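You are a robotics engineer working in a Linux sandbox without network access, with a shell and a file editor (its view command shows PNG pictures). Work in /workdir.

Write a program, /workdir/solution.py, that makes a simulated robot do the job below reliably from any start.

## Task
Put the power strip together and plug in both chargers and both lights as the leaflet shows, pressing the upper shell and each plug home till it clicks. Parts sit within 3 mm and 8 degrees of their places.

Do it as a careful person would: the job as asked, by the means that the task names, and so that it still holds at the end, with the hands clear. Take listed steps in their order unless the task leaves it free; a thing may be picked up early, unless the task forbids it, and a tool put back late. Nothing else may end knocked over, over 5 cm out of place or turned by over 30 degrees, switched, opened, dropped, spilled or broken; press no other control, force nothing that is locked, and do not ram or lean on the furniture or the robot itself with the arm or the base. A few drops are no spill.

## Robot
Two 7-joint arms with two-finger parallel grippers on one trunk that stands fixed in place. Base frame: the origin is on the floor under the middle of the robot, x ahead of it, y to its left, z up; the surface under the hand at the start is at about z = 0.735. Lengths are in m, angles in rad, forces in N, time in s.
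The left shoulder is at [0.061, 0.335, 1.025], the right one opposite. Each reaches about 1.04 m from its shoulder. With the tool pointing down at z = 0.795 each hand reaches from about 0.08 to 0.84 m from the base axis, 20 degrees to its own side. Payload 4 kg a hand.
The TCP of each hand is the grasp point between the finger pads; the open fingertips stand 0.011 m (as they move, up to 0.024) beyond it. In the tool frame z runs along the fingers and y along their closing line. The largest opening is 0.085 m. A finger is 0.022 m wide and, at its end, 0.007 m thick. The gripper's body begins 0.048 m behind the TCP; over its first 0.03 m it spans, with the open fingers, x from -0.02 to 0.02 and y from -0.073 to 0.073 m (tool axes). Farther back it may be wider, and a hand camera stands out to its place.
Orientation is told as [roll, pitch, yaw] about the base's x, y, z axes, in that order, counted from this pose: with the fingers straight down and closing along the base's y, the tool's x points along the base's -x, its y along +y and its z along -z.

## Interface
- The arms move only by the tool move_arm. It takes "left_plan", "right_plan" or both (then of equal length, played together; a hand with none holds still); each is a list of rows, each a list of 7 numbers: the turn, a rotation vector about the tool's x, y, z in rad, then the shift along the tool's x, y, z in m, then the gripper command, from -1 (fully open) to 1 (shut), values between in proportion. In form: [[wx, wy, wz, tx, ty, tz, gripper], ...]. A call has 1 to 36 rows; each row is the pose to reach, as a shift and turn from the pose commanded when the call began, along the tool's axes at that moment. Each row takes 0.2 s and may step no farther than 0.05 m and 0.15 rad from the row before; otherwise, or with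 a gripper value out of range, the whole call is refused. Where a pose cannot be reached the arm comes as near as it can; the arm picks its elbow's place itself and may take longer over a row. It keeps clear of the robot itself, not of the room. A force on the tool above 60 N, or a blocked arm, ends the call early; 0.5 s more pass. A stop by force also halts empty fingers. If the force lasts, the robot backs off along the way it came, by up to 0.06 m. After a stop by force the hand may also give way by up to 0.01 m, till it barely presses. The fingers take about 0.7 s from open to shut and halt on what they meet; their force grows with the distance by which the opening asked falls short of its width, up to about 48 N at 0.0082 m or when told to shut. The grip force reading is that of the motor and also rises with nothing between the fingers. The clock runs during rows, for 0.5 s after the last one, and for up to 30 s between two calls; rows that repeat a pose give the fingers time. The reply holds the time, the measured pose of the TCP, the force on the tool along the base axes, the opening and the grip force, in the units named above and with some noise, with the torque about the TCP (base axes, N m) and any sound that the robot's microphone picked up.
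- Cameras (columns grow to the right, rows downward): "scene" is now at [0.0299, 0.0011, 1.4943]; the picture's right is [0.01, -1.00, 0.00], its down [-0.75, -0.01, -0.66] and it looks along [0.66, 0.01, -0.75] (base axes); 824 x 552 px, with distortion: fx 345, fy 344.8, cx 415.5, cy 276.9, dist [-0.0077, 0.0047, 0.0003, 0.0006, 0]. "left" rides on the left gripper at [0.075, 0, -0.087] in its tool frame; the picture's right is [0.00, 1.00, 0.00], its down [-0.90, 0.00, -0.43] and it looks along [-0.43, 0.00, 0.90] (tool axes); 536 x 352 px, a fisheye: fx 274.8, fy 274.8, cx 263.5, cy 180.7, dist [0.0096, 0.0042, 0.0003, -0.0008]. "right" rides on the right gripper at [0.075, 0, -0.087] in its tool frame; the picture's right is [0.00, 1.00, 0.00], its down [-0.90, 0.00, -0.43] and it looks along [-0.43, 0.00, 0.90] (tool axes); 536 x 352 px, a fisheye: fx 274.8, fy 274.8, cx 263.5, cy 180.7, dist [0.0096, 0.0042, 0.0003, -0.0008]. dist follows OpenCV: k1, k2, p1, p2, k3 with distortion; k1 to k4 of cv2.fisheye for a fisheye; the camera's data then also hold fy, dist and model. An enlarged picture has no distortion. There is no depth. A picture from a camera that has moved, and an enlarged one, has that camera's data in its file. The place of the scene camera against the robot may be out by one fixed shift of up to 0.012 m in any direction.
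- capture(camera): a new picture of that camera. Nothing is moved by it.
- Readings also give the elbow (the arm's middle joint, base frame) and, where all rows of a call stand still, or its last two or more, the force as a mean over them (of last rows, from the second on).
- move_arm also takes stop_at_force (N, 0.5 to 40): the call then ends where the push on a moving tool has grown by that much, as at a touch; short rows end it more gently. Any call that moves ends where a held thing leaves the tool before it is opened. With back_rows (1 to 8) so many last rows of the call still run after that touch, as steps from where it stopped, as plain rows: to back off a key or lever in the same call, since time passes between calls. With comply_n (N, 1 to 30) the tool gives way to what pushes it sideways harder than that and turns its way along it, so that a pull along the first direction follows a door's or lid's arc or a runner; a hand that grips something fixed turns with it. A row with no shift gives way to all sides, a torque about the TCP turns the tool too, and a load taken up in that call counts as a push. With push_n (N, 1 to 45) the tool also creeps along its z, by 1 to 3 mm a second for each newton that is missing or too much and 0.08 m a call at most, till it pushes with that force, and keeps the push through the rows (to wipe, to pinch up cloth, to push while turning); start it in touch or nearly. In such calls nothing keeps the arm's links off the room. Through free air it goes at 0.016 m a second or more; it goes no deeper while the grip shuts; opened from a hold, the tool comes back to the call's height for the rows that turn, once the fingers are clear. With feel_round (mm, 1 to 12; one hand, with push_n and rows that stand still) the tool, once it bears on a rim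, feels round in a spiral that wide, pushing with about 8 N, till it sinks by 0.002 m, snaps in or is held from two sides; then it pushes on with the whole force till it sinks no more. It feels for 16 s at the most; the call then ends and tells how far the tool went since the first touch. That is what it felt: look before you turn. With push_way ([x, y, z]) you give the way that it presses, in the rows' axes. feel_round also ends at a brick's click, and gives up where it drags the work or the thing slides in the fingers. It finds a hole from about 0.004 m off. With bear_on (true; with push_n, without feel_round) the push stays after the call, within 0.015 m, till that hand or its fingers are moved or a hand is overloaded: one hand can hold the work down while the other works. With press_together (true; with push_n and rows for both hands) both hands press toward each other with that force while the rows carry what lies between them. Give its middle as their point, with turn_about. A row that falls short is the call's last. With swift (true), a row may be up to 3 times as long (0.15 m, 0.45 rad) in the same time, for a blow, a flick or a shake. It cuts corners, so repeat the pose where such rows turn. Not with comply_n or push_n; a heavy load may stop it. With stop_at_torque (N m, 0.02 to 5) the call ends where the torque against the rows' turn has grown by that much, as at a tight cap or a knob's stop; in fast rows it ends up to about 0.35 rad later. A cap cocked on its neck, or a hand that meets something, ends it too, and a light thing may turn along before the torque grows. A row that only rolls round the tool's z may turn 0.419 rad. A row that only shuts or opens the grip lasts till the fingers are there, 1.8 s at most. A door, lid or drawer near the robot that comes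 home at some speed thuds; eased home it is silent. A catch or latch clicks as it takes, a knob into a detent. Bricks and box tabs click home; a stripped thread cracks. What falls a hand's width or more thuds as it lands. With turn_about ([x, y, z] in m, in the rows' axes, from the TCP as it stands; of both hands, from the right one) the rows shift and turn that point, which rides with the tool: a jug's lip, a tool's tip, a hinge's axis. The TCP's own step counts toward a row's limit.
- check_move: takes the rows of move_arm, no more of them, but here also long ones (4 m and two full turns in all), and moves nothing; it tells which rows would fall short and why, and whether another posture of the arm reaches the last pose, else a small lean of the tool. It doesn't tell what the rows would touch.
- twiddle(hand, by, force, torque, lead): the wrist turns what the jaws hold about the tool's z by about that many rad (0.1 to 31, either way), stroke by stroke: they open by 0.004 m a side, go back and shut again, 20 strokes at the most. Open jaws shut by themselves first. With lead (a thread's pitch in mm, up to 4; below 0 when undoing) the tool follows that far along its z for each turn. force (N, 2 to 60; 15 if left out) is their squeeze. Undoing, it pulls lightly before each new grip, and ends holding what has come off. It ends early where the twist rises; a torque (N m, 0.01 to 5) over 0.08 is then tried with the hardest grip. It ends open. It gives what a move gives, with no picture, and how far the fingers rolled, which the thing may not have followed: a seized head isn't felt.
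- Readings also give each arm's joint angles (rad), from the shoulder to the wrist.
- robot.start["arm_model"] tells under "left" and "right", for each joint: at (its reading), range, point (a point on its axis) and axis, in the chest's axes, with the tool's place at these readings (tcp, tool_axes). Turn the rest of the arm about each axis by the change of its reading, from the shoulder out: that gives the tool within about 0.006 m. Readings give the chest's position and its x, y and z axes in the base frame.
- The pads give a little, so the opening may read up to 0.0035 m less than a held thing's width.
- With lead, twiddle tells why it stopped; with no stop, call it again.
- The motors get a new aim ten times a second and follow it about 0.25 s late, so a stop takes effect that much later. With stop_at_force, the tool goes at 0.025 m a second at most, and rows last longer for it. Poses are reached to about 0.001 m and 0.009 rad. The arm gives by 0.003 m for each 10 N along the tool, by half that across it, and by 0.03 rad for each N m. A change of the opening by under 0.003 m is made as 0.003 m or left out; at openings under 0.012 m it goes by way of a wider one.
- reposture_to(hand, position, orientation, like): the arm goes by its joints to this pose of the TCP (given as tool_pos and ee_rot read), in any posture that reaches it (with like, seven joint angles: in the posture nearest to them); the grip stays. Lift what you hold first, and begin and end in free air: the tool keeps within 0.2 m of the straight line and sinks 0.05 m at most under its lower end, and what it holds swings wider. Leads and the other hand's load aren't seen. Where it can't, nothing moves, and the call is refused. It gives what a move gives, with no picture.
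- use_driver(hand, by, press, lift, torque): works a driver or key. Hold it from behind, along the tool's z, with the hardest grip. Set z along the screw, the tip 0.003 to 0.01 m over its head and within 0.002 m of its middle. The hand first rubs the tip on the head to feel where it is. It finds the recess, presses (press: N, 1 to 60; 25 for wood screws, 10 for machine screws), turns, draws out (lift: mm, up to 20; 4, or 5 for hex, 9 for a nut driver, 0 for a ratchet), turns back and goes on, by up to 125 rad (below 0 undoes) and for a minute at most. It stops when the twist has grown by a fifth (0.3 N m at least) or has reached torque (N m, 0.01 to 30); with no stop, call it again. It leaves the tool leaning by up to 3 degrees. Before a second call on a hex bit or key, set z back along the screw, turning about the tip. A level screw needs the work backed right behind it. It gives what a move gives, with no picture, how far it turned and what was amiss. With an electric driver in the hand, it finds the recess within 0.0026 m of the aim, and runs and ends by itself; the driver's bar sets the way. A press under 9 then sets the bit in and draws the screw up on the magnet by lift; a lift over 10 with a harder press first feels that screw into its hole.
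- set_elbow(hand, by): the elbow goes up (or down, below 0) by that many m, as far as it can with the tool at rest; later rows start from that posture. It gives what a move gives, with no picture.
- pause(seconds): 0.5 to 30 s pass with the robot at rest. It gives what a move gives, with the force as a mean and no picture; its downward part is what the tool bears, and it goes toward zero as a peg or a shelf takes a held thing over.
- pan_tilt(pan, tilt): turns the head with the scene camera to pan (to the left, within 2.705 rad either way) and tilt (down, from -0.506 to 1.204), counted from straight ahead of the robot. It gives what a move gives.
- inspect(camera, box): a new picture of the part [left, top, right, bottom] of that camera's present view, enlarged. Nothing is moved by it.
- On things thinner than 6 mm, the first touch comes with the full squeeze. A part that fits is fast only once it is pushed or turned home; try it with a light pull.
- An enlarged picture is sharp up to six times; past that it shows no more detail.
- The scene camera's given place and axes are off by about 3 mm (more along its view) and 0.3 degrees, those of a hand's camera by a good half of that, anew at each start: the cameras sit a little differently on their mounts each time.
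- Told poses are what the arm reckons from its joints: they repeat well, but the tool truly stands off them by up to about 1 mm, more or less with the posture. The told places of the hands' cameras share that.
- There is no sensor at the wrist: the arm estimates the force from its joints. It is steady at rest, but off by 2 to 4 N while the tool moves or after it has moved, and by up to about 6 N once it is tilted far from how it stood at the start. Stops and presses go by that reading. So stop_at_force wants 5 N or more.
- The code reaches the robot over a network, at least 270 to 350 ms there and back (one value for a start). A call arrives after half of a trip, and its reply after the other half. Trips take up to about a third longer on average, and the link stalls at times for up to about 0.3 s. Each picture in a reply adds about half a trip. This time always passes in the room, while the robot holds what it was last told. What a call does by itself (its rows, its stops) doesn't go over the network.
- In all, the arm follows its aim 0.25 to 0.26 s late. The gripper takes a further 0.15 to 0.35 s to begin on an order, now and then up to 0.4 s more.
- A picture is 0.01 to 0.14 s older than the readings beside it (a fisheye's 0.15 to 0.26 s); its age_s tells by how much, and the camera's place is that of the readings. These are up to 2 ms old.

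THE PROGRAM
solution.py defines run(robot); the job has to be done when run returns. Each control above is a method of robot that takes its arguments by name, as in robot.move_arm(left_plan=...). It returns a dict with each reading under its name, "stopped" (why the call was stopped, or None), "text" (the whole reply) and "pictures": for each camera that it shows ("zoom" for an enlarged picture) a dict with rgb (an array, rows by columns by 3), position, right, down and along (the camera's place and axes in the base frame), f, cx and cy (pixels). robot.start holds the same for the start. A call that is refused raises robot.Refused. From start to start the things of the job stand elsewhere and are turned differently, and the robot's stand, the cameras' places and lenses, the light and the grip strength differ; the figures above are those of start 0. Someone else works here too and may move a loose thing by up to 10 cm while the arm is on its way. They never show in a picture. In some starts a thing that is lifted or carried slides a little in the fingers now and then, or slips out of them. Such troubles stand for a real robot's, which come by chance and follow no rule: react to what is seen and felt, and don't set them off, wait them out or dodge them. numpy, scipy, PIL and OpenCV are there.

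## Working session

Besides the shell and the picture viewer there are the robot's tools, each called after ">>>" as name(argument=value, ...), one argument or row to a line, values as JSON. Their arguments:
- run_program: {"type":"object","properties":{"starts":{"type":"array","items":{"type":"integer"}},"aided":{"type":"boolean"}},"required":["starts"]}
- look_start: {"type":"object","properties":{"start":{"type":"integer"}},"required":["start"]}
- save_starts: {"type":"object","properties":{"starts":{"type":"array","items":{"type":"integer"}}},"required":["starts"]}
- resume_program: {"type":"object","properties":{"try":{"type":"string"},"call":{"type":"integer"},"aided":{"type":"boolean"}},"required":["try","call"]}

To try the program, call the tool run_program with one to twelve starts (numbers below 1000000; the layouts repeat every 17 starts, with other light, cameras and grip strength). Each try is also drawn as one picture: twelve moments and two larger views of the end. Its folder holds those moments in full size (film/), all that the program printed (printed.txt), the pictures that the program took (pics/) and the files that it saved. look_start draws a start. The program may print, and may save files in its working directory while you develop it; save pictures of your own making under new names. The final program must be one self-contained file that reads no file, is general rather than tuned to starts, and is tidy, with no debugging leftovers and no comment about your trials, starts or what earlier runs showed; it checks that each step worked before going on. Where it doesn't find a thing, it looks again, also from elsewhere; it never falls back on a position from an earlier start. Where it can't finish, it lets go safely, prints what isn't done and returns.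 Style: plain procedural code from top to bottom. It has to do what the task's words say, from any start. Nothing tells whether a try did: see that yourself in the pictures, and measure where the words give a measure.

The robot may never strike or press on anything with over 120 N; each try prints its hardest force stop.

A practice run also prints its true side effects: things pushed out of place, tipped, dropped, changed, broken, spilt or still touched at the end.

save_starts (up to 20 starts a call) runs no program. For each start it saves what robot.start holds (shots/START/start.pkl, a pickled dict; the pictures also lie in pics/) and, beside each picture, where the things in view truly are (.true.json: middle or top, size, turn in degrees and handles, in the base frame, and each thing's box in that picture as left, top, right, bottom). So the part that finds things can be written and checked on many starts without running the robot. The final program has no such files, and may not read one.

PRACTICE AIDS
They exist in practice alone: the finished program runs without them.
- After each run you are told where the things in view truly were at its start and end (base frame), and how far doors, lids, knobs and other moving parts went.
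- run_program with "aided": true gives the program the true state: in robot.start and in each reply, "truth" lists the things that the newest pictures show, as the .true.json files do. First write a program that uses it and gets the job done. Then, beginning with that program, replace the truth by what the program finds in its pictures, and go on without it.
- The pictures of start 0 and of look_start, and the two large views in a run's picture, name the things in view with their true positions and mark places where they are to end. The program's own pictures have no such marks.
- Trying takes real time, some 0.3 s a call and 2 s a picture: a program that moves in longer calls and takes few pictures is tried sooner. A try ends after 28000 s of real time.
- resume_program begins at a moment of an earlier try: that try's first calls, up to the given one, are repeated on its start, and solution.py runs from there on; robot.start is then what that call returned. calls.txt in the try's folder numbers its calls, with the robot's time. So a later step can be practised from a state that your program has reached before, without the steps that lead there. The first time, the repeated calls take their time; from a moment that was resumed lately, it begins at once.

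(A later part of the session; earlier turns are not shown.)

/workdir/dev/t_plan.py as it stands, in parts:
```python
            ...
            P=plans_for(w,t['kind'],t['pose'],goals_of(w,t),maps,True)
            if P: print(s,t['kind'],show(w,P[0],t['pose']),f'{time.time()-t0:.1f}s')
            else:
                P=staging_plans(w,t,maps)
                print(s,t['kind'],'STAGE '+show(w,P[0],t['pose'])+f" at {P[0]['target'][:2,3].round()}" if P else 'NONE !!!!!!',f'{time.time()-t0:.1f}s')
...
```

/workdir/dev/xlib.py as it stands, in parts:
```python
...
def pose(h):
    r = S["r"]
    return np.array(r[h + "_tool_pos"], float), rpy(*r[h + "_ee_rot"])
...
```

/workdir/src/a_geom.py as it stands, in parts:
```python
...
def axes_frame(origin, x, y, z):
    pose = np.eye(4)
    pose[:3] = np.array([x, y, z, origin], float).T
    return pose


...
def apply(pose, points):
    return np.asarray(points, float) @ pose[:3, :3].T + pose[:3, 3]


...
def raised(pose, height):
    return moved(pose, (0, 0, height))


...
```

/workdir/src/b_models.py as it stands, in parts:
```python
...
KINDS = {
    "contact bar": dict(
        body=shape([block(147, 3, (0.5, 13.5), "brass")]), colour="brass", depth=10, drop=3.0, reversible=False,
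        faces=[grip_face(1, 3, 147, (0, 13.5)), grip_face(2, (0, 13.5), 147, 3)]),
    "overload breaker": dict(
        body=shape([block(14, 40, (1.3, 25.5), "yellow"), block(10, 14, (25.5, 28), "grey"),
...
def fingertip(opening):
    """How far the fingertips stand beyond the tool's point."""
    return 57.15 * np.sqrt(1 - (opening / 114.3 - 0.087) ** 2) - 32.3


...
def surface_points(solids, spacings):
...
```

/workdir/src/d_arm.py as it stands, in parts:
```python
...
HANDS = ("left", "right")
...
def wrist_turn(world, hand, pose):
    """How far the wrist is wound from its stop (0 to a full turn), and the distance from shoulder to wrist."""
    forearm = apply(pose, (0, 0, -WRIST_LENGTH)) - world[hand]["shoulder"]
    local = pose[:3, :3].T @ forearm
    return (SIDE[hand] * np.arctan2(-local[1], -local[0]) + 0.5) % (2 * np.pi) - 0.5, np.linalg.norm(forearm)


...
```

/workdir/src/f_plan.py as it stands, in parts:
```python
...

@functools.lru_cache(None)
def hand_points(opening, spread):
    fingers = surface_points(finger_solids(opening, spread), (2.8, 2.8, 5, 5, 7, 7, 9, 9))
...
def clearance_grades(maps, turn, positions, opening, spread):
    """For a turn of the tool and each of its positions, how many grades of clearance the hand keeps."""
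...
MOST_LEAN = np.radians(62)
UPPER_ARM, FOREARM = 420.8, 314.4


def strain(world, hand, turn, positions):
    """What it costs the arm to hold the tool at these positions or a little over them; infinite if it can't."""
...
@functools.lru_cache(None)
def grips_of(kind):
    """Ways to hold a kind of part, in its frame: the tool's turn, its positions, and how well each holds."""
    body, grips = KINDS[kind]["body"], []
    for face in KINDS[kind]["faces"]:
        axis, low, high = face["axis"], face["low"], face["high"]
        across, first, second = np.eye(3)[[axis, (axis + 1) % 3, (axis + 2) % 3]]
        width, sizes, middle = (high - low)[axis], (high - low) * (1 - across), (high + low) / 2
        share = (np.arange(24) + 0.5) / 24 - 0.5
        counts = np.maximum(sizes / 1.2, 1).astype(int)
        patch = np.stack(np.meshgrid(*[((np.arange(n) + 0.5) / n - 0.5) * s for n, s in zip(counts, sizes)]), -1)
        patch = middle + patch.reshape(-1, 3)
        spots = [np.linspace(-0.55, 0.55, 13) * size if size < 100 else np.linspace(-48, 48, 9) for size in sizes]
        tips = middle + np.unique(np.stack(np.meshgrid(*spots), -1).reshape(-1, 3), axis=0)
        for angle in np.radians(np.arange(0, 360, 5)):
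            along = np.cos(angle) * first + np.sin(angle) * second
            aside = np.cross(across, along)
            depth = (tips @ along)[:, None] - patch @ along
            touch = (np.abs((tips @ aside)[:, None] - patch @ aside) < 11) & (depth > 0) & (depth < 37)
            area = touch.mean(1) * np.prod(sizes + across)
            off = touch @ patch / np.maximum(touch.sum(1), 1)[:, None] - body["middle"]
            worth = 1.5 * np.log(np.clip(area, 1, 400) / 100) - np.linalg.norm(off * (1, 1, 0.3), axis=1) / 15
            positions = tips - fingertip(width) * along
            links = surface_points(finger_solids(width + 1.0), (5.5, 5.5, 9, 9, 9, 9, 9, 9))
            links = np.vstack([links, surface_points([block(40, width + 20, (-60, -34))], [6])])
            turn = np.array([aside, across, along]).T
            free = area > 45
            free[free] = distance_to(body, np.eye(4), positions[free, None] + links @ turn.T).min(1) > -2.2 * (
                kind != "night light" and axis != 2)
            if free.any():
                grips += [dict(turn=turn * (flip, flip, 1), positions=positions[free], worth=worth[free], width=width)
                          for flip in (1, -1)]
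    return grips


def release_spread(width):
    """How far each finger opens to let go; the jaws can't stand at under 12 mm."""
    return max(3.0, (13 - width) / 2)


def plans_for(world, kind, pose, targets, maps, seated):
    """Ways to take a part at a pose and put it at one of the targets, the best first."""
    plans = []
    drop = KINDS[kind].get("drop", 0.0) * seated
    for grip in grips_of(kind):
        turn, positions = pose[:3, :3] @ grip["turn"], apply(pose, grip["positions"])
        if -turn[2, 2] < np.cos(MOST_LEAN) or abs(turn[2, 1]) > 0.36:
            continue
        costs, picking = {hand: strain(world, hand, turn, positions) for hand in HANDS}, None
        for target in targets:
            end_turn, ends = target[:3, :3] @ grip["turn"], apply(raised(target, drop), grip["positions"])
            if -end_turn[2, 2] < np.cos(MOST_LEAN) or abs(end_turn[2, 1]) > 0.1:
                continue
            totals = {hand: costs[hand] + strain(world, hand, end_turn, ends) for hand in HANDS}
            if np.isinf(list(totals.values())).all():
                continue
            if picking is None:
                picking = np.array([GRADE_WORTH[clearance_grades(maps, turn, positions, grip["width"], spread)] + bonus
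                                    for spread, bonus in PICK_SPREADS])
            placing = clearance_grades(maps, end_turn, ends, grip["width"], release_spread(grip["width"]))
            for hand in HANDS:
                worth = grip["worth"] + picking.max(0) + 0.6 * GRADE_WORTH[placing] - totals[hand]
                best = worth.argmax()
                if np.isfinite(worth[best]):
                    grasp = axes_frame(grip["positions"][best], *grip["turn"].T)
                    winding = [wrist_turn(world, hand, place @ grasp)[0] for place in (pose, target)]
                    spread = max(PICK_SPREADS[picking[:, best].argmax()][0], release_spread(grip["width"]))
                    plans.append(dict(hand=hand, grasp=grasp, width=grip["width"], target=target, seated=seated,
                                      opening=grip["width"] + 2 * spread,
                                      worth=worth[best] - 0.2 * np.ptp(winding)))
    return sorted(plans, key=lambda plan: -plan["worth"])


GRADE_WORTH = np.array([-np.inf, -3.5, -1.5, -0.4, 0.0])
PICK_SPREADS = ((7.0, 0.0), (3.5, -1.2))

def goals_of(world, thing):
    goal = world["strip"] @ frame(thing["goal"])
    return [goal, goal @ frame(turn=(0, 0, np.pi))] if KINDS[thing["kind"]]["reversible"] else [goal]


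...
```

```bash
cd /workdir && python3 - <<'E'
s=open('src/f_plan.py').read()
a=s.index('@functools.lru_cache(None)\ndef grips_of');b=s.index('def release_spread')
s=s[:a]+'''def grips_of(kind):
    """The turns of the tool, in a part's frame, with which its jaws lie flat on a pair of faces."""
    for number, face in enumerate(KINDS[kind]["faces"]):
        across, first, second = np.eye(3)[(face["axis"] + np.arange(3)) % 3]
        for angle, flip in itertools.product(np.radians(np.arange(0, 360, 5)), (1, -1)):
            along = np.cos(angle) * first + np.sin(angle) * second
            yield number, np.array([flip * np.cross(across, along), flip * across, along]).T


@functools.lru_cache(None)
def holds_of(kind, number, along):
    """Where the tool can stand on a part's faces with its fingers along a direction, and how well each holds."""
    body, face, along = KINDS[kind]["body"], KINDS[kind]["faces"][number], np.array(along)
    across = np.eye(3)[face["axis"]]
    aside, width = np.cross(across, along), (face["high"] - face["low"]) @ across
    sizes, middle = (face["high"] - face["low"]) * (1 - across), (face["high"] + face["low"]) / 2
    steps = [((np.arange(n) + 0.5) / n - 0.5) * size for n, size in zip(np.maximum(sizes // 1.2, 1), sizes)]
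    patch = middle + np.array(list(itertools.product(*steps)))
    steps = [np.linspace(-0.6, 0.6, 13) * size if size < 100 else np.linspace(-48, 48, 9) for size in sizes]
    tips = middle + np.unique(list(itertools.product(*steps)), axis=0)
    depth = (tips @ along)[:, None] - patch @ along
    touch = (np.abs((tips @ aside)[:, None] - patch @ aside) < 11) & (depth > 0) & (depth < 37)
    area = touch.mean(1) * np.prod(sizes + across)
    off = touch @ patch / np.maximum(touch.sum(1), 1)[:, None] - body["middle"]
    worth = 1.5 * np.log(np.clip(area, 1, 400) / 100) - np.linalg.norm(off * (1, 1, 0.3), axis=1) / 15
    positions = tips - fingertip(width) * along
    local = (surface_points(body["solids"], [3.5] * 9)[None] - positions[:, None]) @ np.array([aside, across, along]).T
    in_line = np.abs(local[..., 0]) < 13
    under_pad = in_line & (np.abs(local[..., 1]) > width / 2 + 0.5) & (local[..., 2] < fingertip(width) + 1.5)
    in_palm = (np.abs(local[..., 0]) < 22) & (local[..., 2] < -32)
    free = (area > 45) & ~(under_pad | in_palm).any(1)
    return positions[free], worth[free], width


'''+s[b:]
a=s.index('def plans_for');b=s.index('def goals_of')
s=s[:a]+'''def plans_for(world, kind, pose, targets, maps, seated):
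    """Ways to take a part at a pose and put it at one of the targets, the best first."""
    plans = []
    drop = KINDS[kind].get("drop", 0.0) * seated
    for (number, grip), target in itertools.product(grips_of(kind), targets):
        turn, end_turn = pose[:3, :3] @ grip, target[:3, :3] @ grip
        if max(turn[2, 2], end_turn[2, 2]) > -np.cos(MOST_LEAN) or abs(turn[2, 1]) > 0.36 or abs(end_turn[2, 1]) > 0.1:
            continue
        holds, worth, width = holds_of(kind, number, tuple(grip[:, 2]))
        if not len(holds):
            continue
        starts, ends = apply(pose, holds), apply(raised(target, drop), holds)
        costs = {hand: strain(world, hand, turn, starts) + strain(world, hand, end_turn, ends) for hand in HANDS}
        if np.isinf(list(costs.values())).all():
            continue
        spreads = np.maximum(PICK_SPREADS, release_spread(width))
        picking = np.array([GRADE_WORTH[clearance_grades(maps, turn, starts, width, spread)] - 1.2 * index
                            for index, spread in enumerate(spreads)])
        placing = GRADE_WORTH[clearance_grades(maps, end_turn, ends, width, release_spread(width))]
        for hand in HANDS:
            total = worth + picking.max(0) + 0.6 * placing - costs[hand]
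            best = total.argmax()
            if np.isfinite(total[best]):
                grasp = axes_frame(holds[best], *grip.T)
                winding = [wrist_turn(world, hand, place @ grasp)[0] for place in (pose, target)]
                plans.append(dict(hand=hand, grasp=grasp, width=width, target=target, seated=seated,
                                  opening=width + 2 * spreads[picking[:, best].argmax()],
                                  worth=total[best] - 0.2 * np.ptp(winding)))
    return sorted(plans, key=lambda plan: -plan["worth"])


'''+s[b:]
s=s.replace('UPPER_ARM, FOREARM = 420.8, 314.4\n','UPPER_ARM, FOREARM = 420.8, 314.4\nPICK_SPREADS = (7.0, 3.5)\nGRADE_WORTH = np.array([-np.inf, -3.5, -1.5, -0.4, 0.0])\n')
open('src/f_plan.py','w').write(s)
E
sed -i 's/drop=3.0/drop=4.5/' src/b_models.py
sed -i 's/if P: print(s/if P and P[0]["worth"]>-3.5 or P and i<2: print(s/; s/^                P=staging_plans/                if P: print("   (direct",show(w,P[0],t["pose"]))\n                P=staging_plans/' dev/t_plan.py
(python3 dev/t_plan.py v 0 > /tmp/o1; python3 dev/t_plan.py q 1 2 3 4 5 6 7 8 >> /tmp/o1) & python3 dev/t_plan.py q 9 10 11 12 13 14 15 16 > /tmp/o2; wait; cat /tmp/o1 /tmp/o2 | grep -v " cam " | grep -v "insert r worth [01].* lean 0 .*lean 0 "
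```

```text
0 contact bar l worth -5.7 w3/17 tip [ 0.  0. 14.] pick yaw 90 lean 40H r725 place yaw 90 lean 40H r578 0.5s
0 contact bar l worth -1.7 w3/17 tip [0. 0. 9.] pick yaw 90 lean 15H r702 place yaw 90 lean 15H r608 0.6s
0 overload breaker l worth 1.0 w14/28 tip [ 0.  0. 14.] pick yaw 186 lean 0 r533 place yaw 180 lean 0 r605 1.6s
0 rocker module l worth 1.2 w40/54 tip [ 0.  0. 14.] pick yaw 85 lean 5H r552 place yaw 90 lean 5H r604 1.7s
0 charging module l worth 1.1 w40/54 tip [ 0.  0. 14.] pick yaw 94 lean 5H r616 place yaw 90 lean 5H r698 1.5s
0 socket insert l worth 0.8 w40/54 tip [ 0.  0. 14.] pick yaw 93 lean 5H r706 place yaw 90 lean 5H r622 2.0s
0 socket insert l worth 0.2 w40/54 tip [ 0.  0. 14.] pick yaw 84 lean 5H r714 place yaw 90 lean 5H r645 1.6s
0 upper shell l worth 1.2 w54/68 tip [ 0.  0. 12.] pick yaw 180 lean 0 r614 place yaw 90 lean 0 r653 0.8s
   (direct r worth -3.7 w36/50 tip [-7.  0. 13.] pick yaw -174 lean 45H r393 place yaw -270 lean 45L r564
0 green charger STAGE r worth 0.6 w36/50 tip [ 7.  0. 17.] pick yaw -174 lean 1 r625 place yaw -180 lean 0 r513 at [ 572. -220.] 6.3s
0 pink charger r worth -0.4 w36/50 tip [ 0.  0. 17.] pick yaw -66 lean 32L r629 place yaw -90 lean 45H r556 0.7s
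0 night light r worth -3.0 w36/50 tip [ 2.  0. 10.] pick yaw -263 lean 50L r640 place yaw -90 lean 40H r554 0.5s
0 stick lamp r worth 0.9 w10/24 tip [ 0. -3. 22.] pick yaw -180 lean 5H r692 place yaw -180 lean 5H r573 1.8s
1 green charger STAGE r worth -1.1 w36/50 tip [3. 0. 4.] pick yaw -174 lean 9H r680 place yaw -180 lean 10H r478 at [ 572. -190.] 4.9s
1 pink charger STAGE r worth -1.8 w40/54 tip [-3.  6. 20.] pick yaw -102 lean 17H r689 place yaw -45 lean 15H r573 at [ 551. -199.] 6.1s
   (direct r worth -8.1 w36/43 tip [-9.  0.  8.] pick yaw -306 lean 54L r592 place yaw -90 lean 35H r592
1 night light STAGE r worth -5.2 w36/50 tip [-9.  0.  3.] pick yaw -125 lean 19H r699 place yaw -225 lean 20H r508 at [ 570. -150.] 4.7s
2 green charger STAGE r worth -1.8 w40/54 tip [-3. -6. 20.] pick yaw -154 lean 25H r697 place yaw -90 lean 25H r546 at [ 622. -170.] 2.8s
2 pink charger r worth -2.3 w36/50 tip [ 0.  0. 23.] pick yaw -135 lean 41H r604 place yaw -270 lean 50L r562 0.4s
2 night light r worth -2.2 w36/50 tip [ 5.  0. 13.] pick yaw -62 lean 31L r469 place yaw -90 lean 60H r556 0.5s
   (direct l worth -6.2 w40/54 tip [-4.  0. 28.] pick yaw 132 lean 55H r722 place yaw 90 lean 55H r555
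3 socket insert STAGE r worth 1.2 w40/54 tip [ 0. -4. 15.] pick yaw -145 lean 19H r686 place yaw -45 lean 30H r623 at [ 560. -130.] 22.8s
3 green charger r worth 1.5 w36/50 tip [0. 0. 7.] pick yaw -90 lean 15H r698 place yaw -90 lean 15H r671 1.7s
3 pink charger r worth -1.8 w36/50 tip [ 0.  0. 17.] pick yaw -139 lean 46H r365 place yaw -270 lean 45L r579 0.4s
3 night light STAGE r worth -1.9 w36/50 tip [9. 0. 3.] pick yaw -210 lean 5L r647 place yaw -90 lean 5L r517 at [ 560. -254.] 7.6s
4 green charger STAGE r worth -0.7 w36/50 tip [ 7.  0. 13.] pick yaw -84 lean 1 r720 place yaw -45 lean 5L r561 at [569. -79.] 6.9s
4 pink charger STAGE r worth -1.6 w36/50 tip [ 2.  0. 33.] pick yaw -212 lean 29H r701 place yaw -45 lean 35H r638 at [569. -79.] 5.8s
4 night light r worth -3.2 w36/50 tip [ 5.  0. 12.] pick yaw -209 lean 29L r709 place yaw -90 lean 60H r571 0.2s
5 green charger r worth -1.0 w36/50 tip [ 2.  0. 13.] pick yaw -80 lean 30L r613 place yaw -90 lean 60H r569 0.6s
5 pink charger STAGE r worth -3.9 w40/54 tip [-5.  6. 20.] pick yaw -183 lean 22H r701 place yaw -90 lean 20H r496 at [ 572. -220.] 3.4s
5 night light r worth 0.9 w36/50 tip [0. 0. 5.] pick yaw -138 lean 0 r684 place yaw -90 lean 0 r641 1.4s
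6 socket insert r worth -0.5 w40/54 tip [-4.  0. 18.] pick yaw -50 lean 30L r701 place yaw -90 lean 30L r698 1.0s
   (direct r worth -4.7 w36/50 tip [-8.  0. 13.] pick yaw -152 lean 46H r426 place yaw -270 lean 45L r563
6 green charger STAGE r worth 0.6 w36/50 tip [ 7.  0. 17.] pick yaw -152 lean 1 r626 place yaw -180 lean 0 r501 at [ 572. -300.] 6.0s
6 pink charger STAGE r worth -2.0 w40/54 tip [-3. -6. 20.] pick yaw -185 lean 22H r683 place yaw -135 lean 30H r387 at [ 569. -289.] 3.2s
6 night light r worth -2.2 w36/50 tip [ 5.  0. 13.] pick yaw -76 lean 29L r571 place yaw -90 lean 60H r556 0.4s
7 socket insert r worth 0.5 w40/54 tip [ 0.  0. 14.] pick yaw -181 lean 17H r692 place yaw -90 lean 10H r611 0.5s
7 green charger r worth -1.6 w36/50 tip [ 2.  0. 13.] pick yaw -270 lean 35L r578 place yaw -90 lean 55H r570 0.3s
7 pink charger STAGE r worth 0.3 w36/50 tip [ 7.  0. 17.] pick yaw -112 lean 5 r655 place yaw -45 lean 0 r511 at [ 569. -249.] 7.2s
7 night light r worth -2.3 w36/50 tip [ 5.  0. 13.] pick yaw -88 lean 31L r678 place yaw -90 lean 60H r556 0.3s
8 green charger l worth -0.9 w36/50 tip [ 0.  0. 17.] pick yaw 10 lean 45L r701 place yaw 90 lean 45H r552 0.5s
8 pink charger STAGE r worth -2.0 w40/54 tip [-3. -3. 20.] pick yaw -94 lean 2 r708 place yaw -45 lean 0 r534 at [ 551. -199.] 5.2s
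8 night light r worth -3.1 w36/50 tip [ 5.  0. 13.] pick yaw -120 lean 31H r507 place yaw -270 lean 60L r556 0.3s
9 green charger r worth -1.8 w36/50 tip [ 0.  0. 17.] pick yaw -140 lean 46H r424 place yaw -270 lean 45L r578 0.4s
9 pink charger STAGE r worth -0.2 w36/50 tip [ 3.  0. 20.] pick yaw -106 lean 20H r708 place yaw -90 lean 20H r506 at [ 560. -302.] 7.2s
9 night light STAGE r worth -2.7 w36/50 tip [ 7.  0. 16.] pick yaw -117 lean 16H r711 place yaw -90 lean 15H r504 at [ 560. -284.] 5.2s
   (direct r worth -9.1 w36/43 tip [-7.  0. 13.] pick yaw -292 lean 31L r675 place yaw -90 lean 60H r580
10 green charger STAGE r worth -1.6 w40/54 tip [-3.  6. 20.] pick yaw -22 lean 10L r691 place yaw -45 lean 10L r525 at [ 569. -111.] 6.1s
10 pink charger r worth -2.0 w36/50 tip [ 0.  0. 13.] pick yaw -119 lean 30L r711 place yaw -90 lean 60H r569 0.1s
10 night light STAGE r worth -3.9 w36/50 tip [-5.  0.  4.] pick yaw -67 lean 8H r695 place yaw -45 lean 0 r509 at [ 550. -230.] 5.5s
   (direct r worth -4.3 w36/50 tip [-8.  0. 17.] pick yaw -189 lean 45H r472 place yaw -270 lean 45L r576
11 green charger STAGE r worth -0.8 w36/50 tip [-2.  0. 23.] pick yaw -189 lean 0 r700 place yaw -180 lean 0 r500 at [ 572. -260.] 6.4s
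11 pink charger STAGE r worth -2.0 w40/54 tip [-3. -6. 20.] pick yaw -169 lean 19H r693 place yaw -90 lean 20H r496 at [ 572. -240.] 3.4s
11 night light r worth -3.2 w36/50 tip [ 5.  0. 13.] pick yaw -113 lean 31H r542 place yaw -270 lean 60L r556 0.4s
12 socket insert r worth -1.7 w40/47 tip [ 4.  0. 14.] pick yaw -82 lean 5L r603 place yaw -90 lean 5L r651 1.6s
12 green charger STAGE r worth -0.5 w36/50 tip [ 3.  0. 27.] pick yaw -32 lean 15L r688 place yaw -180 lean 15L r583 at [ 572. -240.] 6.7s
12 pink charger STAGE r worth -1.0 w36/50 tip [7. 0. 0.] pick yaw -69 lean 5L r657 place yaw -45 lean 5L r496 at [ 569. -299.] 7.5s
12 night light STAGE r worth -1.7 w36/50 tip [9. 0. 3.] pick yaw -175 lean 4L r633 place yaw -90 lean 5L r519 at [ 560. -244.] 7.3s
13 green charger r worth 1.6 w36/50 tip [0. 0. 7.] pick yaw -90 lean 10H r697 place yaw -90 lean 10H r660 2.0s
13 pink charger r worth -0.8 w36/50 tip [ 2.  0. 13.] pick yaw -71 lean 35L r519 place yaw -90 lean 55H r560 0.6s
   (direct r worth -3.7 w36/50 tip [ 5.  0. 13.] pick yaw -163 lean 29H r588 place yaw -270 lean 60L r556
13 night light STAGE r worth -1.9 w36/50 tip [9. 0. 9.] pick yaw -163 lean 9H r700 place yaw -225 lean 10H r483 at [ 570. -260.] 4.7s
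   (direct r worth -5.9 w36/43 tip [-3.  0. 17.] pick yaw -294 lean 30L r572 place yaw -90 lean 60H r568
14 green charger STAGE r worth -1.8 w40/54 tip [-3. -3. 20.] pick yaw -24 lean 1 r639 place yaw -90 lean 0 r514 at [ 572. -210.] 7.2s
14 pink charger r worth -0.9 w36/50 tip [ 2.  0. 10.] pick yaw -140 lean 48H r628 place yaw -270 lean 35L r579 0.5s
14 night light r worth -2.3 w36/50 tip [ 5.  0. 13.] pick yaw -58 lean 31L r534 place yaw -90 lean 60H r556 0.5s
15 green charger r worth -2.0 w36/50 tip [-2.  0. 23.] pick yaw -80 lean 45L r554 place yaw -90 lean 45H r578 0.5s
15 pink charger r worth -1.7 w36/50 tip [ 2.  0. 13.] pick yaw -213 lean 33L r698 place yaw -90 lean 60H r560 0.2s
15 night light NONE !!!!!! 31.4s
16 green charger r worth -0.8 w36/50 tip [ 2.  0. 13.] pick yaw -55 lean 35L r519 place yaw -90 lean 55H r560 0.5s
16 pink charger STAGE r worth -0.3 w36/50 tip [ 5.  0. 17.] pick yaw -82 lean 15L r704 place yaw -225 lean 15L r564 at [ 569. -349.] 5.6s
16 night light NONE !!!!!! 32.2s
```

```bash
cd /workdir && ls -la . src dev runs && wc -l src/*.py dev/*.py
```

```text
.:
total 68
drwxr-xr-x  8 agent agent  4096 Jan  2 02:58 .
drwxr-xr-x 22 root  root   4096 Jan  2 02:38 ..
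drwxr-xr-x  2 agent agent  4096 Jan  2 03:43 dev
drwxr-xr-x  2 agent agent  4096 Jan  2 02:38 pics
drwxr-xr-x 24 agent agent  4096 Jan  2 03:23 runs
drwxr-xr-x 19 agent agent  4096 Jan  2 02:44 shots
-rw-r--r--  1 agent agent 31093 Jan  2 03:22 solution.py
drwxr-xr-x  2 agent agent  4096 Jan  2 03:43 src
drwxr-xr-x  3 agent agent  4096 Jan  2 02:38 start0

dev:
total 40
drwxr-xr-x 2 agent agent 4096 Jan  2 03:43 .
drwxr-xr-x 8 agent agent 4096 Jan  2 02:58 ..
-rw-r--r-- 1 agent agent 1920 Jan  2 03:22 debug.py
-rw-r--r-- 1 agent agent 2250 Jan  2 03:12 dims.py
-rw-r--r-- 1 agent agent 3307 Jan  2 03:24 dv.py
-rw-r--r-- 1 agent agent  617 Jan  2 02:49 mont.py
-rw-r--r-- 1 agent agent 1724 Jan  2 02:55 pic.py
-rw-r--r-- 1 agent agent 2808 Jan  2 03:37 t_find.py
-rw-r--r-- 1 agent agent 2163 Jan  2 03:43 t_plan.py
-rw-r--r-- 1 agent agent 3290 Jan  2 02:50 xlib.py

runs:
total 96
drwxr-xr-x 24 agent agent 4096 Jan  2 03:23 .
drwxr-xr-x  8 agent agent 4096 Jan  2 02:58 ..
drwxr-xr-x  4 agent agent 4096 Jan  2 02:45 002_start8
drwxr-xr-x  3 agent agent 4096 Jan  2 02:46 003_start5
drwxr-xr-x  4 agent agent 4096 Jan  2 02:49 004_start8
drwxr-xr-x  4 agent agent 4096 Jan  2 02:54 005_start13
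drwxr-xr-x  4 agent agent 4096 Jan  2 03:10 006_start7
drwxr-xr-x  4 agent agent 4096 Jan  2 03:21 007_start0
drwxr-xr-x  4 agent agent 4096 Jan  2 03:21 007_start1
drwxr-xr-x  4 agent agent 4096 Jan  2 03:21 007_start2
drwxr-xr-x  4 agent agent 4096 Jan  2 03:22 007_start3
drwxr-xr-x  4 agent agent 4096 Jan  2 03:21 007_start4
drwxr-xr-x  4 agent agent 4096 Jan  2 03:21 007_start5
drwxr-xr-x  4 agent agent 4096 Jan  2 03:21 007_start6
drwxr-xr-x  4 agent agent 4096 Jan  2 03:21 007_start7
drwxr-xr-x  4 agent agent 4096 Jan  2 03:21 007_start8
drwxr-xr-x  4 agent agent 4096 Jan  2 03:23 008_start10
drwxr-xr-x  4 agent agent 4096 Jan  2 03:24 008_start11
drwxr-xr-x  4 agent agent 4096 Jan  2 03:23 008_start12
drwxr-xr-x  4 agent agent 4096 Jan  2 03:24 008_start13
drwxr-xr-x  4 agent agent 4096 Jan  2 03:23 008_start14
drwxr-xr-x  4 agent agent 4096 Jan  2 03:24 008_start15
drwxr-xr-x  4 agent agent 4096 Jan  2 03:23 008_start16
drwxr-xr-x  4 agent agent 4096 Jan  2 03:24 008_start9

src:
total 68
drwxr-xr-x 2 agent agent  4096 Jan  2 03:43 .
drwxr-xr-x 8 agent agent  4096 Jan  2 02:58 ..
-rw-r--r-- 1 agent agent  4993 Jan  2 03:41 a_geom.py
-rw-r--r-- 1 agent agent  7450 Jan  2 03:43 b_models.py
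-rw-r--r-- 1 agent agent 11406 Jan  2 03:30 c_fit.py
-rw-r--r-- 1 agent agent  5992 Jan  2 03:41 d_arm.py
-rw-r--r-- 1 agent agent 11637 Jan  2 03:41 e_find.py
-rw-r--r-- 1 agent agent 11262 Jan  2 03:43 f_plan.py
  129 src/a_geom.py
  133 src/b_models.py
  207 src/c_fit.py
  134 src/d_arm.py
  224 src/e_find.py
  210 src/f_plan.py
   33 dev/debug.py
   28 dev/dims.py
   62 dev/dv.py
   10 dev/mont.py
   31 dev/pic.py
   44 dev/t_find.py
   35 dev/t_plan.py
   65 dev/xlib.py
 1345 total
```

```bash
cd /workdir && cat src/a_geom.py src/b_models.py
```

```text
import functools
import itertools
import re

import cv2
import numpy as np
from scipy.spatial.transform import Rotation

# ---------------------------------------------------------------------------
# Rigid frames. All lengths in this file are millimetres, all angles radians.
# ---------------------------------------------------------------------------

EX, EY, EZ = np.eye(3)
QUARTER = np.pi / 2


def frame(shift=(0, 0, 0), turn=(0, 0, 0)):
    pose = np.eye(4)
    pose[:3, :3] = cv2.Rodrigues(np.array(turn, float))[0]
    pose[:3, 3] = shift
    return pose


def axes_frame(origin, x, y, z):
    pose = np.eye(4)
    pose[:3] = np.array([x, y, z, origin], float).T
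    return pose


def inv(pose):
    return axes_frame(-pose[:3, :3].T @ pose[:3, 3], *pose[:3, :3])


def apply(pose, points):
    return np.asarray(points, float) @ pose[:3, :3].T + pose[:3, 3]


def turn_of(pose):
    return Rotation.from_matrix(pose[:3, :3]).as_rotvec()


def moved(pose, shift=(0, 0, 0), turn=(0, 0, 0), about=None):
    """The pose turned about a point (its own origin by default) and shifted, in outer axes."""
    about = pose[:3, 3] if about is None else np.asarray(about, float)
    return frame(about + shift, turn) @ frame(-about) @ pose


def raised(pose, height):
    return moved(pose, (0, 0, height))


def unit(vector):
    return vector / (np.linalg.norm(vector, axis=-1, keepdims=True) + 1e-12)


def wrap(angle):
    return (angle + np.pi) % (2 * np.pi) - np.pi


# ---------------------------------------------------------------------------
# Shapes: solids (boxes and cylinders, sharp or rounded) and lines drawn on them.
# ---------------------------------------------------------------------------

SIGNS = np.array(list(itertools.product((-1, 1), repeat=3)), float)
CREASE, BORDER, HOLE = range(3)


def block(x, y, z, colour=None, radius=0.0, round_section=False):
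    """A solid; x and y are a width about zero or a span, z is a span. Without a colour it isn't looked for."""
    spans = np.array([(-s / 2, s / 2) if np.isscalar(s) else sorted(s) for s in (x, y, z)], float)
    middle, half = spans.mean(1), (spans[:, 1] - spans[:, 0]) / 2
    if round_section:
        around, up = np.meshgrid(np.linspace(0, 2 * np.pi, 40, endpoint=False), np.linspace(0, QUARTER, 7))
        out = half[0] - radius + radius * np.cos(up)
        cap = np.stack([out * np.cos(around), out * np.sin(around), half[2] - radius + radius * np.sin(up)], -1)
        skin = np.vstack([cap.reshape(-1, 3), cap.reshape(-1, 3) * (1, 1, -1)])
    elif radius:
        around, up = np.meshgrid(np.linspace(0, QUARTER, 6), np.linspace(0, QUARTER, 6))
        ball = np.stack([np.cos(up) * np.cos(around), np.cos(up) * np.sin(around), np.sin(up)], -1).reshape(-1, 3)
        skin = (SIGNS[:, None] * (half - radius + radius * ball)).reshape(-1, 3)
    else:
        skin = SIGNS * half
    return dict(middle=middle, half=half, radius=radius, round=round_section, colour=colour, skin=skin + middle)


def rectangle(x, y, z, length, width):
    return np.array([(x + i * length / 2, y + j * width / 2, z) for i, j in ((-1, -1), (1, -1), (1, 1), (-1, 1))])


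def circle(x, y, z, radius):
    return np.array([(x + radius * np.cos(a), y + radius * np.sin(a), z) for a in np.arange(20) * np.pi / 10])


def shape(solids, holes=(), even=True):
    """Holes are closed lines on top, each with the colour around it. An even shape looks the same end for end."""
    skin = np.vstack([solid["skin"] for solid in solids])
    return dict(solids=solids, holes=holes, even=even, skin=skin, middle=(skin.min(0) + skin.max(0)) / 2)


def distance_to(body, pose, points):
    """Signed distance of points from a shape that stands at a pose."""
    local = apply(inv(pose), points)
    least = np.full(local.shape[:-1], np.inf)
    for solid in body["solids"]:
        over = np.abs(local - solid["middle"])
        half = solid["half"]
        if solid["round"]:
            over, half = np.stack([np.hypot(over[..., 0], over[..., 1]), over[..., 2]], -1), half[1:]
        over = over - half + solid["radius"]
        gap = np.linalg.norm(np.maximum(over, 0), axis=-1) + np.minimum(over.max(-1), 0) - solid["radius"]
        least = np.minimum(least, gap)
    return least


def hidden_by(body, pose, eye, points, owner=None, grow=-0.25):
    """Which points the shape hides from the eye; a point is never hidden by the solid that owns it."""
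    back = inv(pose)
    eye = apply(back, eye)
    ray = apply(back, points) - eye
    ray[np.abs(ray) < 1e-9] = 1e-9
    hidden = np.zeros(len(points), bool)
    for index, solid in enumerate(body["solids"]):
        half = solid["half"] + grow - 0.1 * solid["radius"]
        a, b = (solid["middle"] - half - eye) / ray, (solid["middle"] + half - eye) / ray
        enter, leave = np.minimum(a, b).max(1), np.maximum(a, b).min(1)
        hit = (enter < leave) & (enter < 1) & (leave > 0)
        hidden |= hit if owner is None else hit & (owner != index)
    return hidden


# ---------------------------------------------------------------------------
# The kit. In a part's own frame x runs along the strip, y across it and z up from its foot.
# The strip's frame lies on the board under the lower shell's middle, with x away from "MAINS IN".
# ---------------------------------------------------------------------------

TABLE_HEIGHT = 735.0
BOARD_THICKNESS = 9.0
SHELL_FLOOR = 3.0
STRIP_TOP = 32.6
SOCKETS = (-36.0, 12.0, 60.0)
WINDOWS = [(-104, 11.2, 15.2), (-77, 16.8, 31.1), *[(x, 35.2, 35.2) for x in SOCKETS], (108, 23.0, 31.2)]
PINS = [block(3.6, (y - 1.8, y + 1.8), (-15, 2), "steel", 1.79, True) for y in (-9.5, 9.5)]

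JIG = shape(
    [block((i * 70.2, i * 109.8), (j * 27.7, j * 38.7), (4.49, 4.5), "wood") for i in (-1, 1) for j in (-1, 1)]
    + [block((i * 135.6, i * 146.6), 39.6, (4.49, 4.5), "wood") for i in (-1, 1)]
    + [block((x - 16, x + 16), (118, 162), (0, 16.8), "wood") for x in (200, 260, 320)]
    + [block((123, 147), (124, 156), (0, 13.8), "wood")]
    + [block((x - 7.5, x + 7.5), (y + j * 2, y + j * 7), (0, 5)) for x in (-70, 40) for y in (105, 165) for j in (-1, 1)]
    + [block(265, 49, (0, 12)), block(270, 54, (0, 3))])
BOARD = shape([block(740, (-90, 210), (-BOARD_THICKNESS, 0))])
LEAFLET = shape([block(421, (0, 299), (-3, 0), "grey"), block(421, (10, 299), (-20, -3))])
LEAFLET_PLACE = frame((0, 241, -8), (np.pi / 3, 0, 0))


def charger(colour):
    return shape([block(24, 36, (0, 40), colour, 4.0), *PINS], [(rectangle(0, 0, 40, 5, 11.5), colour)])


def grip_face(axis, width, first, second):
    """Two flat faces that the jaws can take: the axis between them and their spans along the other axes."""
    spans = [(-s / 2, s / 2) if np.isscalar(s) else s for s in (first, second)]
    spans.insert(axis % 3, (-width / 2, width / 2) if np.isscalar(width) else width)
    return dict(axis=axis, low=np.array(spans, float)[:, 0], high=np.array(spans, float)[:, 1])


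def module_faces(length):
    return [grip_face(1, 40, length, (2, 25.5)), grip_face(0, length, 40, (2, 25.5))]


CHARGER_FACES = [grip_face(1, 36, 17, (3.5, 36.5)), grip_face(0, 24, 29, (3.5, 36.5)), grip_face(2, (0, 40), 17, 29)]

# For each kind of part: its shape, the colour that gives it away, the faces to grip, how far it must
# rise to be clear of its seat, and whether it may go in turned by half a turn.
KINDS = {
    "contact bar": dict(
        body=shape([block(147, 3, (0.5, 13.5), "brass")]), colour="brass", depth=10, drop=4.5, reversible=False,
        faces=[grip_face(1, 3, 147, (0, 13.5)), grip_face(2, (0, 13.5), 147, 3)]),
    "overload breaker": dict(
        body=shape([block(14, 40, (1.3, 25.5), "yellow"), block(10, 14, (25.5, 28), "grey"),
                    block(5, 5, (28, 32.8), "yellow", 0.6, True)]),
        colour="yellow", depth=10, reversible=False, faces=module_faces(14)),
    "rocker module": dict(
        body=shape([block(22, 40, (1.3, 25.5), "grey"), block(16, 30, (25.5, 29.5)),
                    block(12, 24, (30, 30.01), "red"), block(10, 16, (30, 33.5))]),
        colour="red", depth=10, reversible=False, faces=module_faces(22)),
    "charging module": dict(
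        body=shape([block(30, 40, (1.3, 25.5), "teal"), block(21, 29, (25.5, 29.6), "teal")],
                   [(rectangle(0, 0, 29.4, 5, 12.8), "teal")]),
        colour="teal", depth=10, reversible=False, faces=module_faces(30)),
    "socket insert": dict(
        body=shape([block(40, 40, (15.7, 25.5), "grey"), block(40, (14.4, 20), (1.3, 15.7), "grey"),
                    block(40, (-20, -14.4), (1.3, 15.7), "grey"), block(33.4, 33.4, (25.5, 29.6), "grey")],
                   [(circle(0, y, 29.4, 2.7), "grey") for y in (-9.5, 9.5)]),
        colour="grey", depth=14, reversible=True,
        faces=[grip_face(1, 40, 40, (2, 25.5)), grip_face(0, 40, 40, (15.7, 25.5)), grip_face(2, (0, 29.6), 33, 33)]),
    "upper shell": dict(
        body=shape([block(270, 54, (0, 29.5), "grey")],
                   [(rectangle(x, 0, 29.5, length, width), "grey") for x, length, width in WINDOWS], even=False),
        colour="grey", depth=34, reversible=False, faces=[grip_face(1, 54, 270, (0, 29.5))]),
    "green charger": dict(body=charger("green"), colour="green", depth=15, reversible=True, faces=CHARGER_FACES),
    "pink charger": dict(body=charger("pink"), colour="pink", depth=15, reversible=True, faces=CHARGER_FACES),
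    "night light": dict(
        body=shape([block(30, 36, (0, 18), "grey", 4.0), block(28, 28, (10, 44), "orange", 8.0, True), *PINS]),
        colour="orange", depth=15, reversible=True,
        faces=[grip_face(1, 36, 23, (3.5, 14.5)), grip_face(0, 30, 29, (3.5, 14.5))]),
    "stick lamp": dict(
        body=shape([block(12, 20, (0, 16), "purple", 2.0), block(10, 18, (13, 50), "grey", 3.0),
                    block(4.4, 12, (-11, 0))]),
        colour="purple", depth=11, reversible=False,
        faces=[grip_face(0, 10, 13, (24, 47.5)), grip_face(1, 18, 5, (24, 47.5)), grip_face(1, 20, 9, (1.5, 14.5))]),
}

# The leaflet's steps, in order: each part and where its foot sits in the strip's frame.
STEPS = [("contact bar", (12.5, 9.5, SHELL_FLOOR)), ("contact bar", (12.5, -9.5, SHELL_FLOOR)),
         ("overload breaker", (-104, 0, SHELL_FLOOR)), ("rocker module", (-77, 0, SHELL_FLOOR)),
         ("charging module", (108, 0, SHELL_FLOOR)), *[("socket insert", (x, 0, SHELL_FLOOR)) for x in SOCKETS],
         ("upper shell", (0, 0, SHELL_FLOOR)),
         *[(kind, (x, 0, STRIP_TOP)) for kind, x in zip(("green charger", "pink charger", "night light"), SOCKETS)],
         ("stick lamp", (108, 0, STRIP_TOP))]


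# ---------------------------------------------------------------------------
# The hand, in the tool's frame.
# ---------------------------------------------------------------------------

def fingertip(opening):
    """How far the fingertips stand beyond the tool's point."""
    return 57.15 * np.sqrt(1 - (opening / 114.3 - 0.087) ** 2) - 32.3


def finger_solids(opening, spread=0.0):
    """Pads and links, with the room that they sweep when each opens by so much more."""
    tip, inner = fingertip(opening), opening / 2
    return [block(width, (side * (inner + near), side * (inner + far + spread)), (tip - high, tip - low))
            for width, near, far, low, high in ((22, 0, 7.2, 0, 38), (20, 5, 15, 17, 32), (28, 0, 24, 30, 44),
                                                (40, -2, 33, 40, 66)) for side in (-1, 1)]


HAND_BODY = [block(40, 146, (-100, -52)), block(90, 90, (-310, -78), None, 15.0, True),
             block((58, 106), 32, (-124, -78)), block((40, 88), 96, (-168, -122)), block((-64, -35), 56, (-130, -80))]


def surface_points(solids, spacings):
    clouds = []
    for solid, spacing in zip(solids, spacings):
        steps = [np.linspace(-1, 1, int(np.ceil(2 * half / spacing)) + 1) for half in solid["half"]]
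        grid = np.stack(np.meshgrid(*steps), -1).reshape(-1, 3)
        grid = grid[np.abs(grid).max(1) > 0.999]
        if solid["round"]:
            grid[:, :2] /= np.maximum(np.linalg.norm(grid[:, :2], axis=1), 1)[:, None]
        clouds.append(solid["middle"] + grid * solid["half"])
    return np.vstack(clouds)


HAND_BODY_POINTS = surface_points(HAND_BODY, (20, 30, 16, 24, 16))



def hand_cover(opening):
    """What of the hand can hide things from its own camera."""
    return shape(finger_solids(opening)[:6] + [block(38, opening + 64, (-100, fingertip(opening) - 46))])
```

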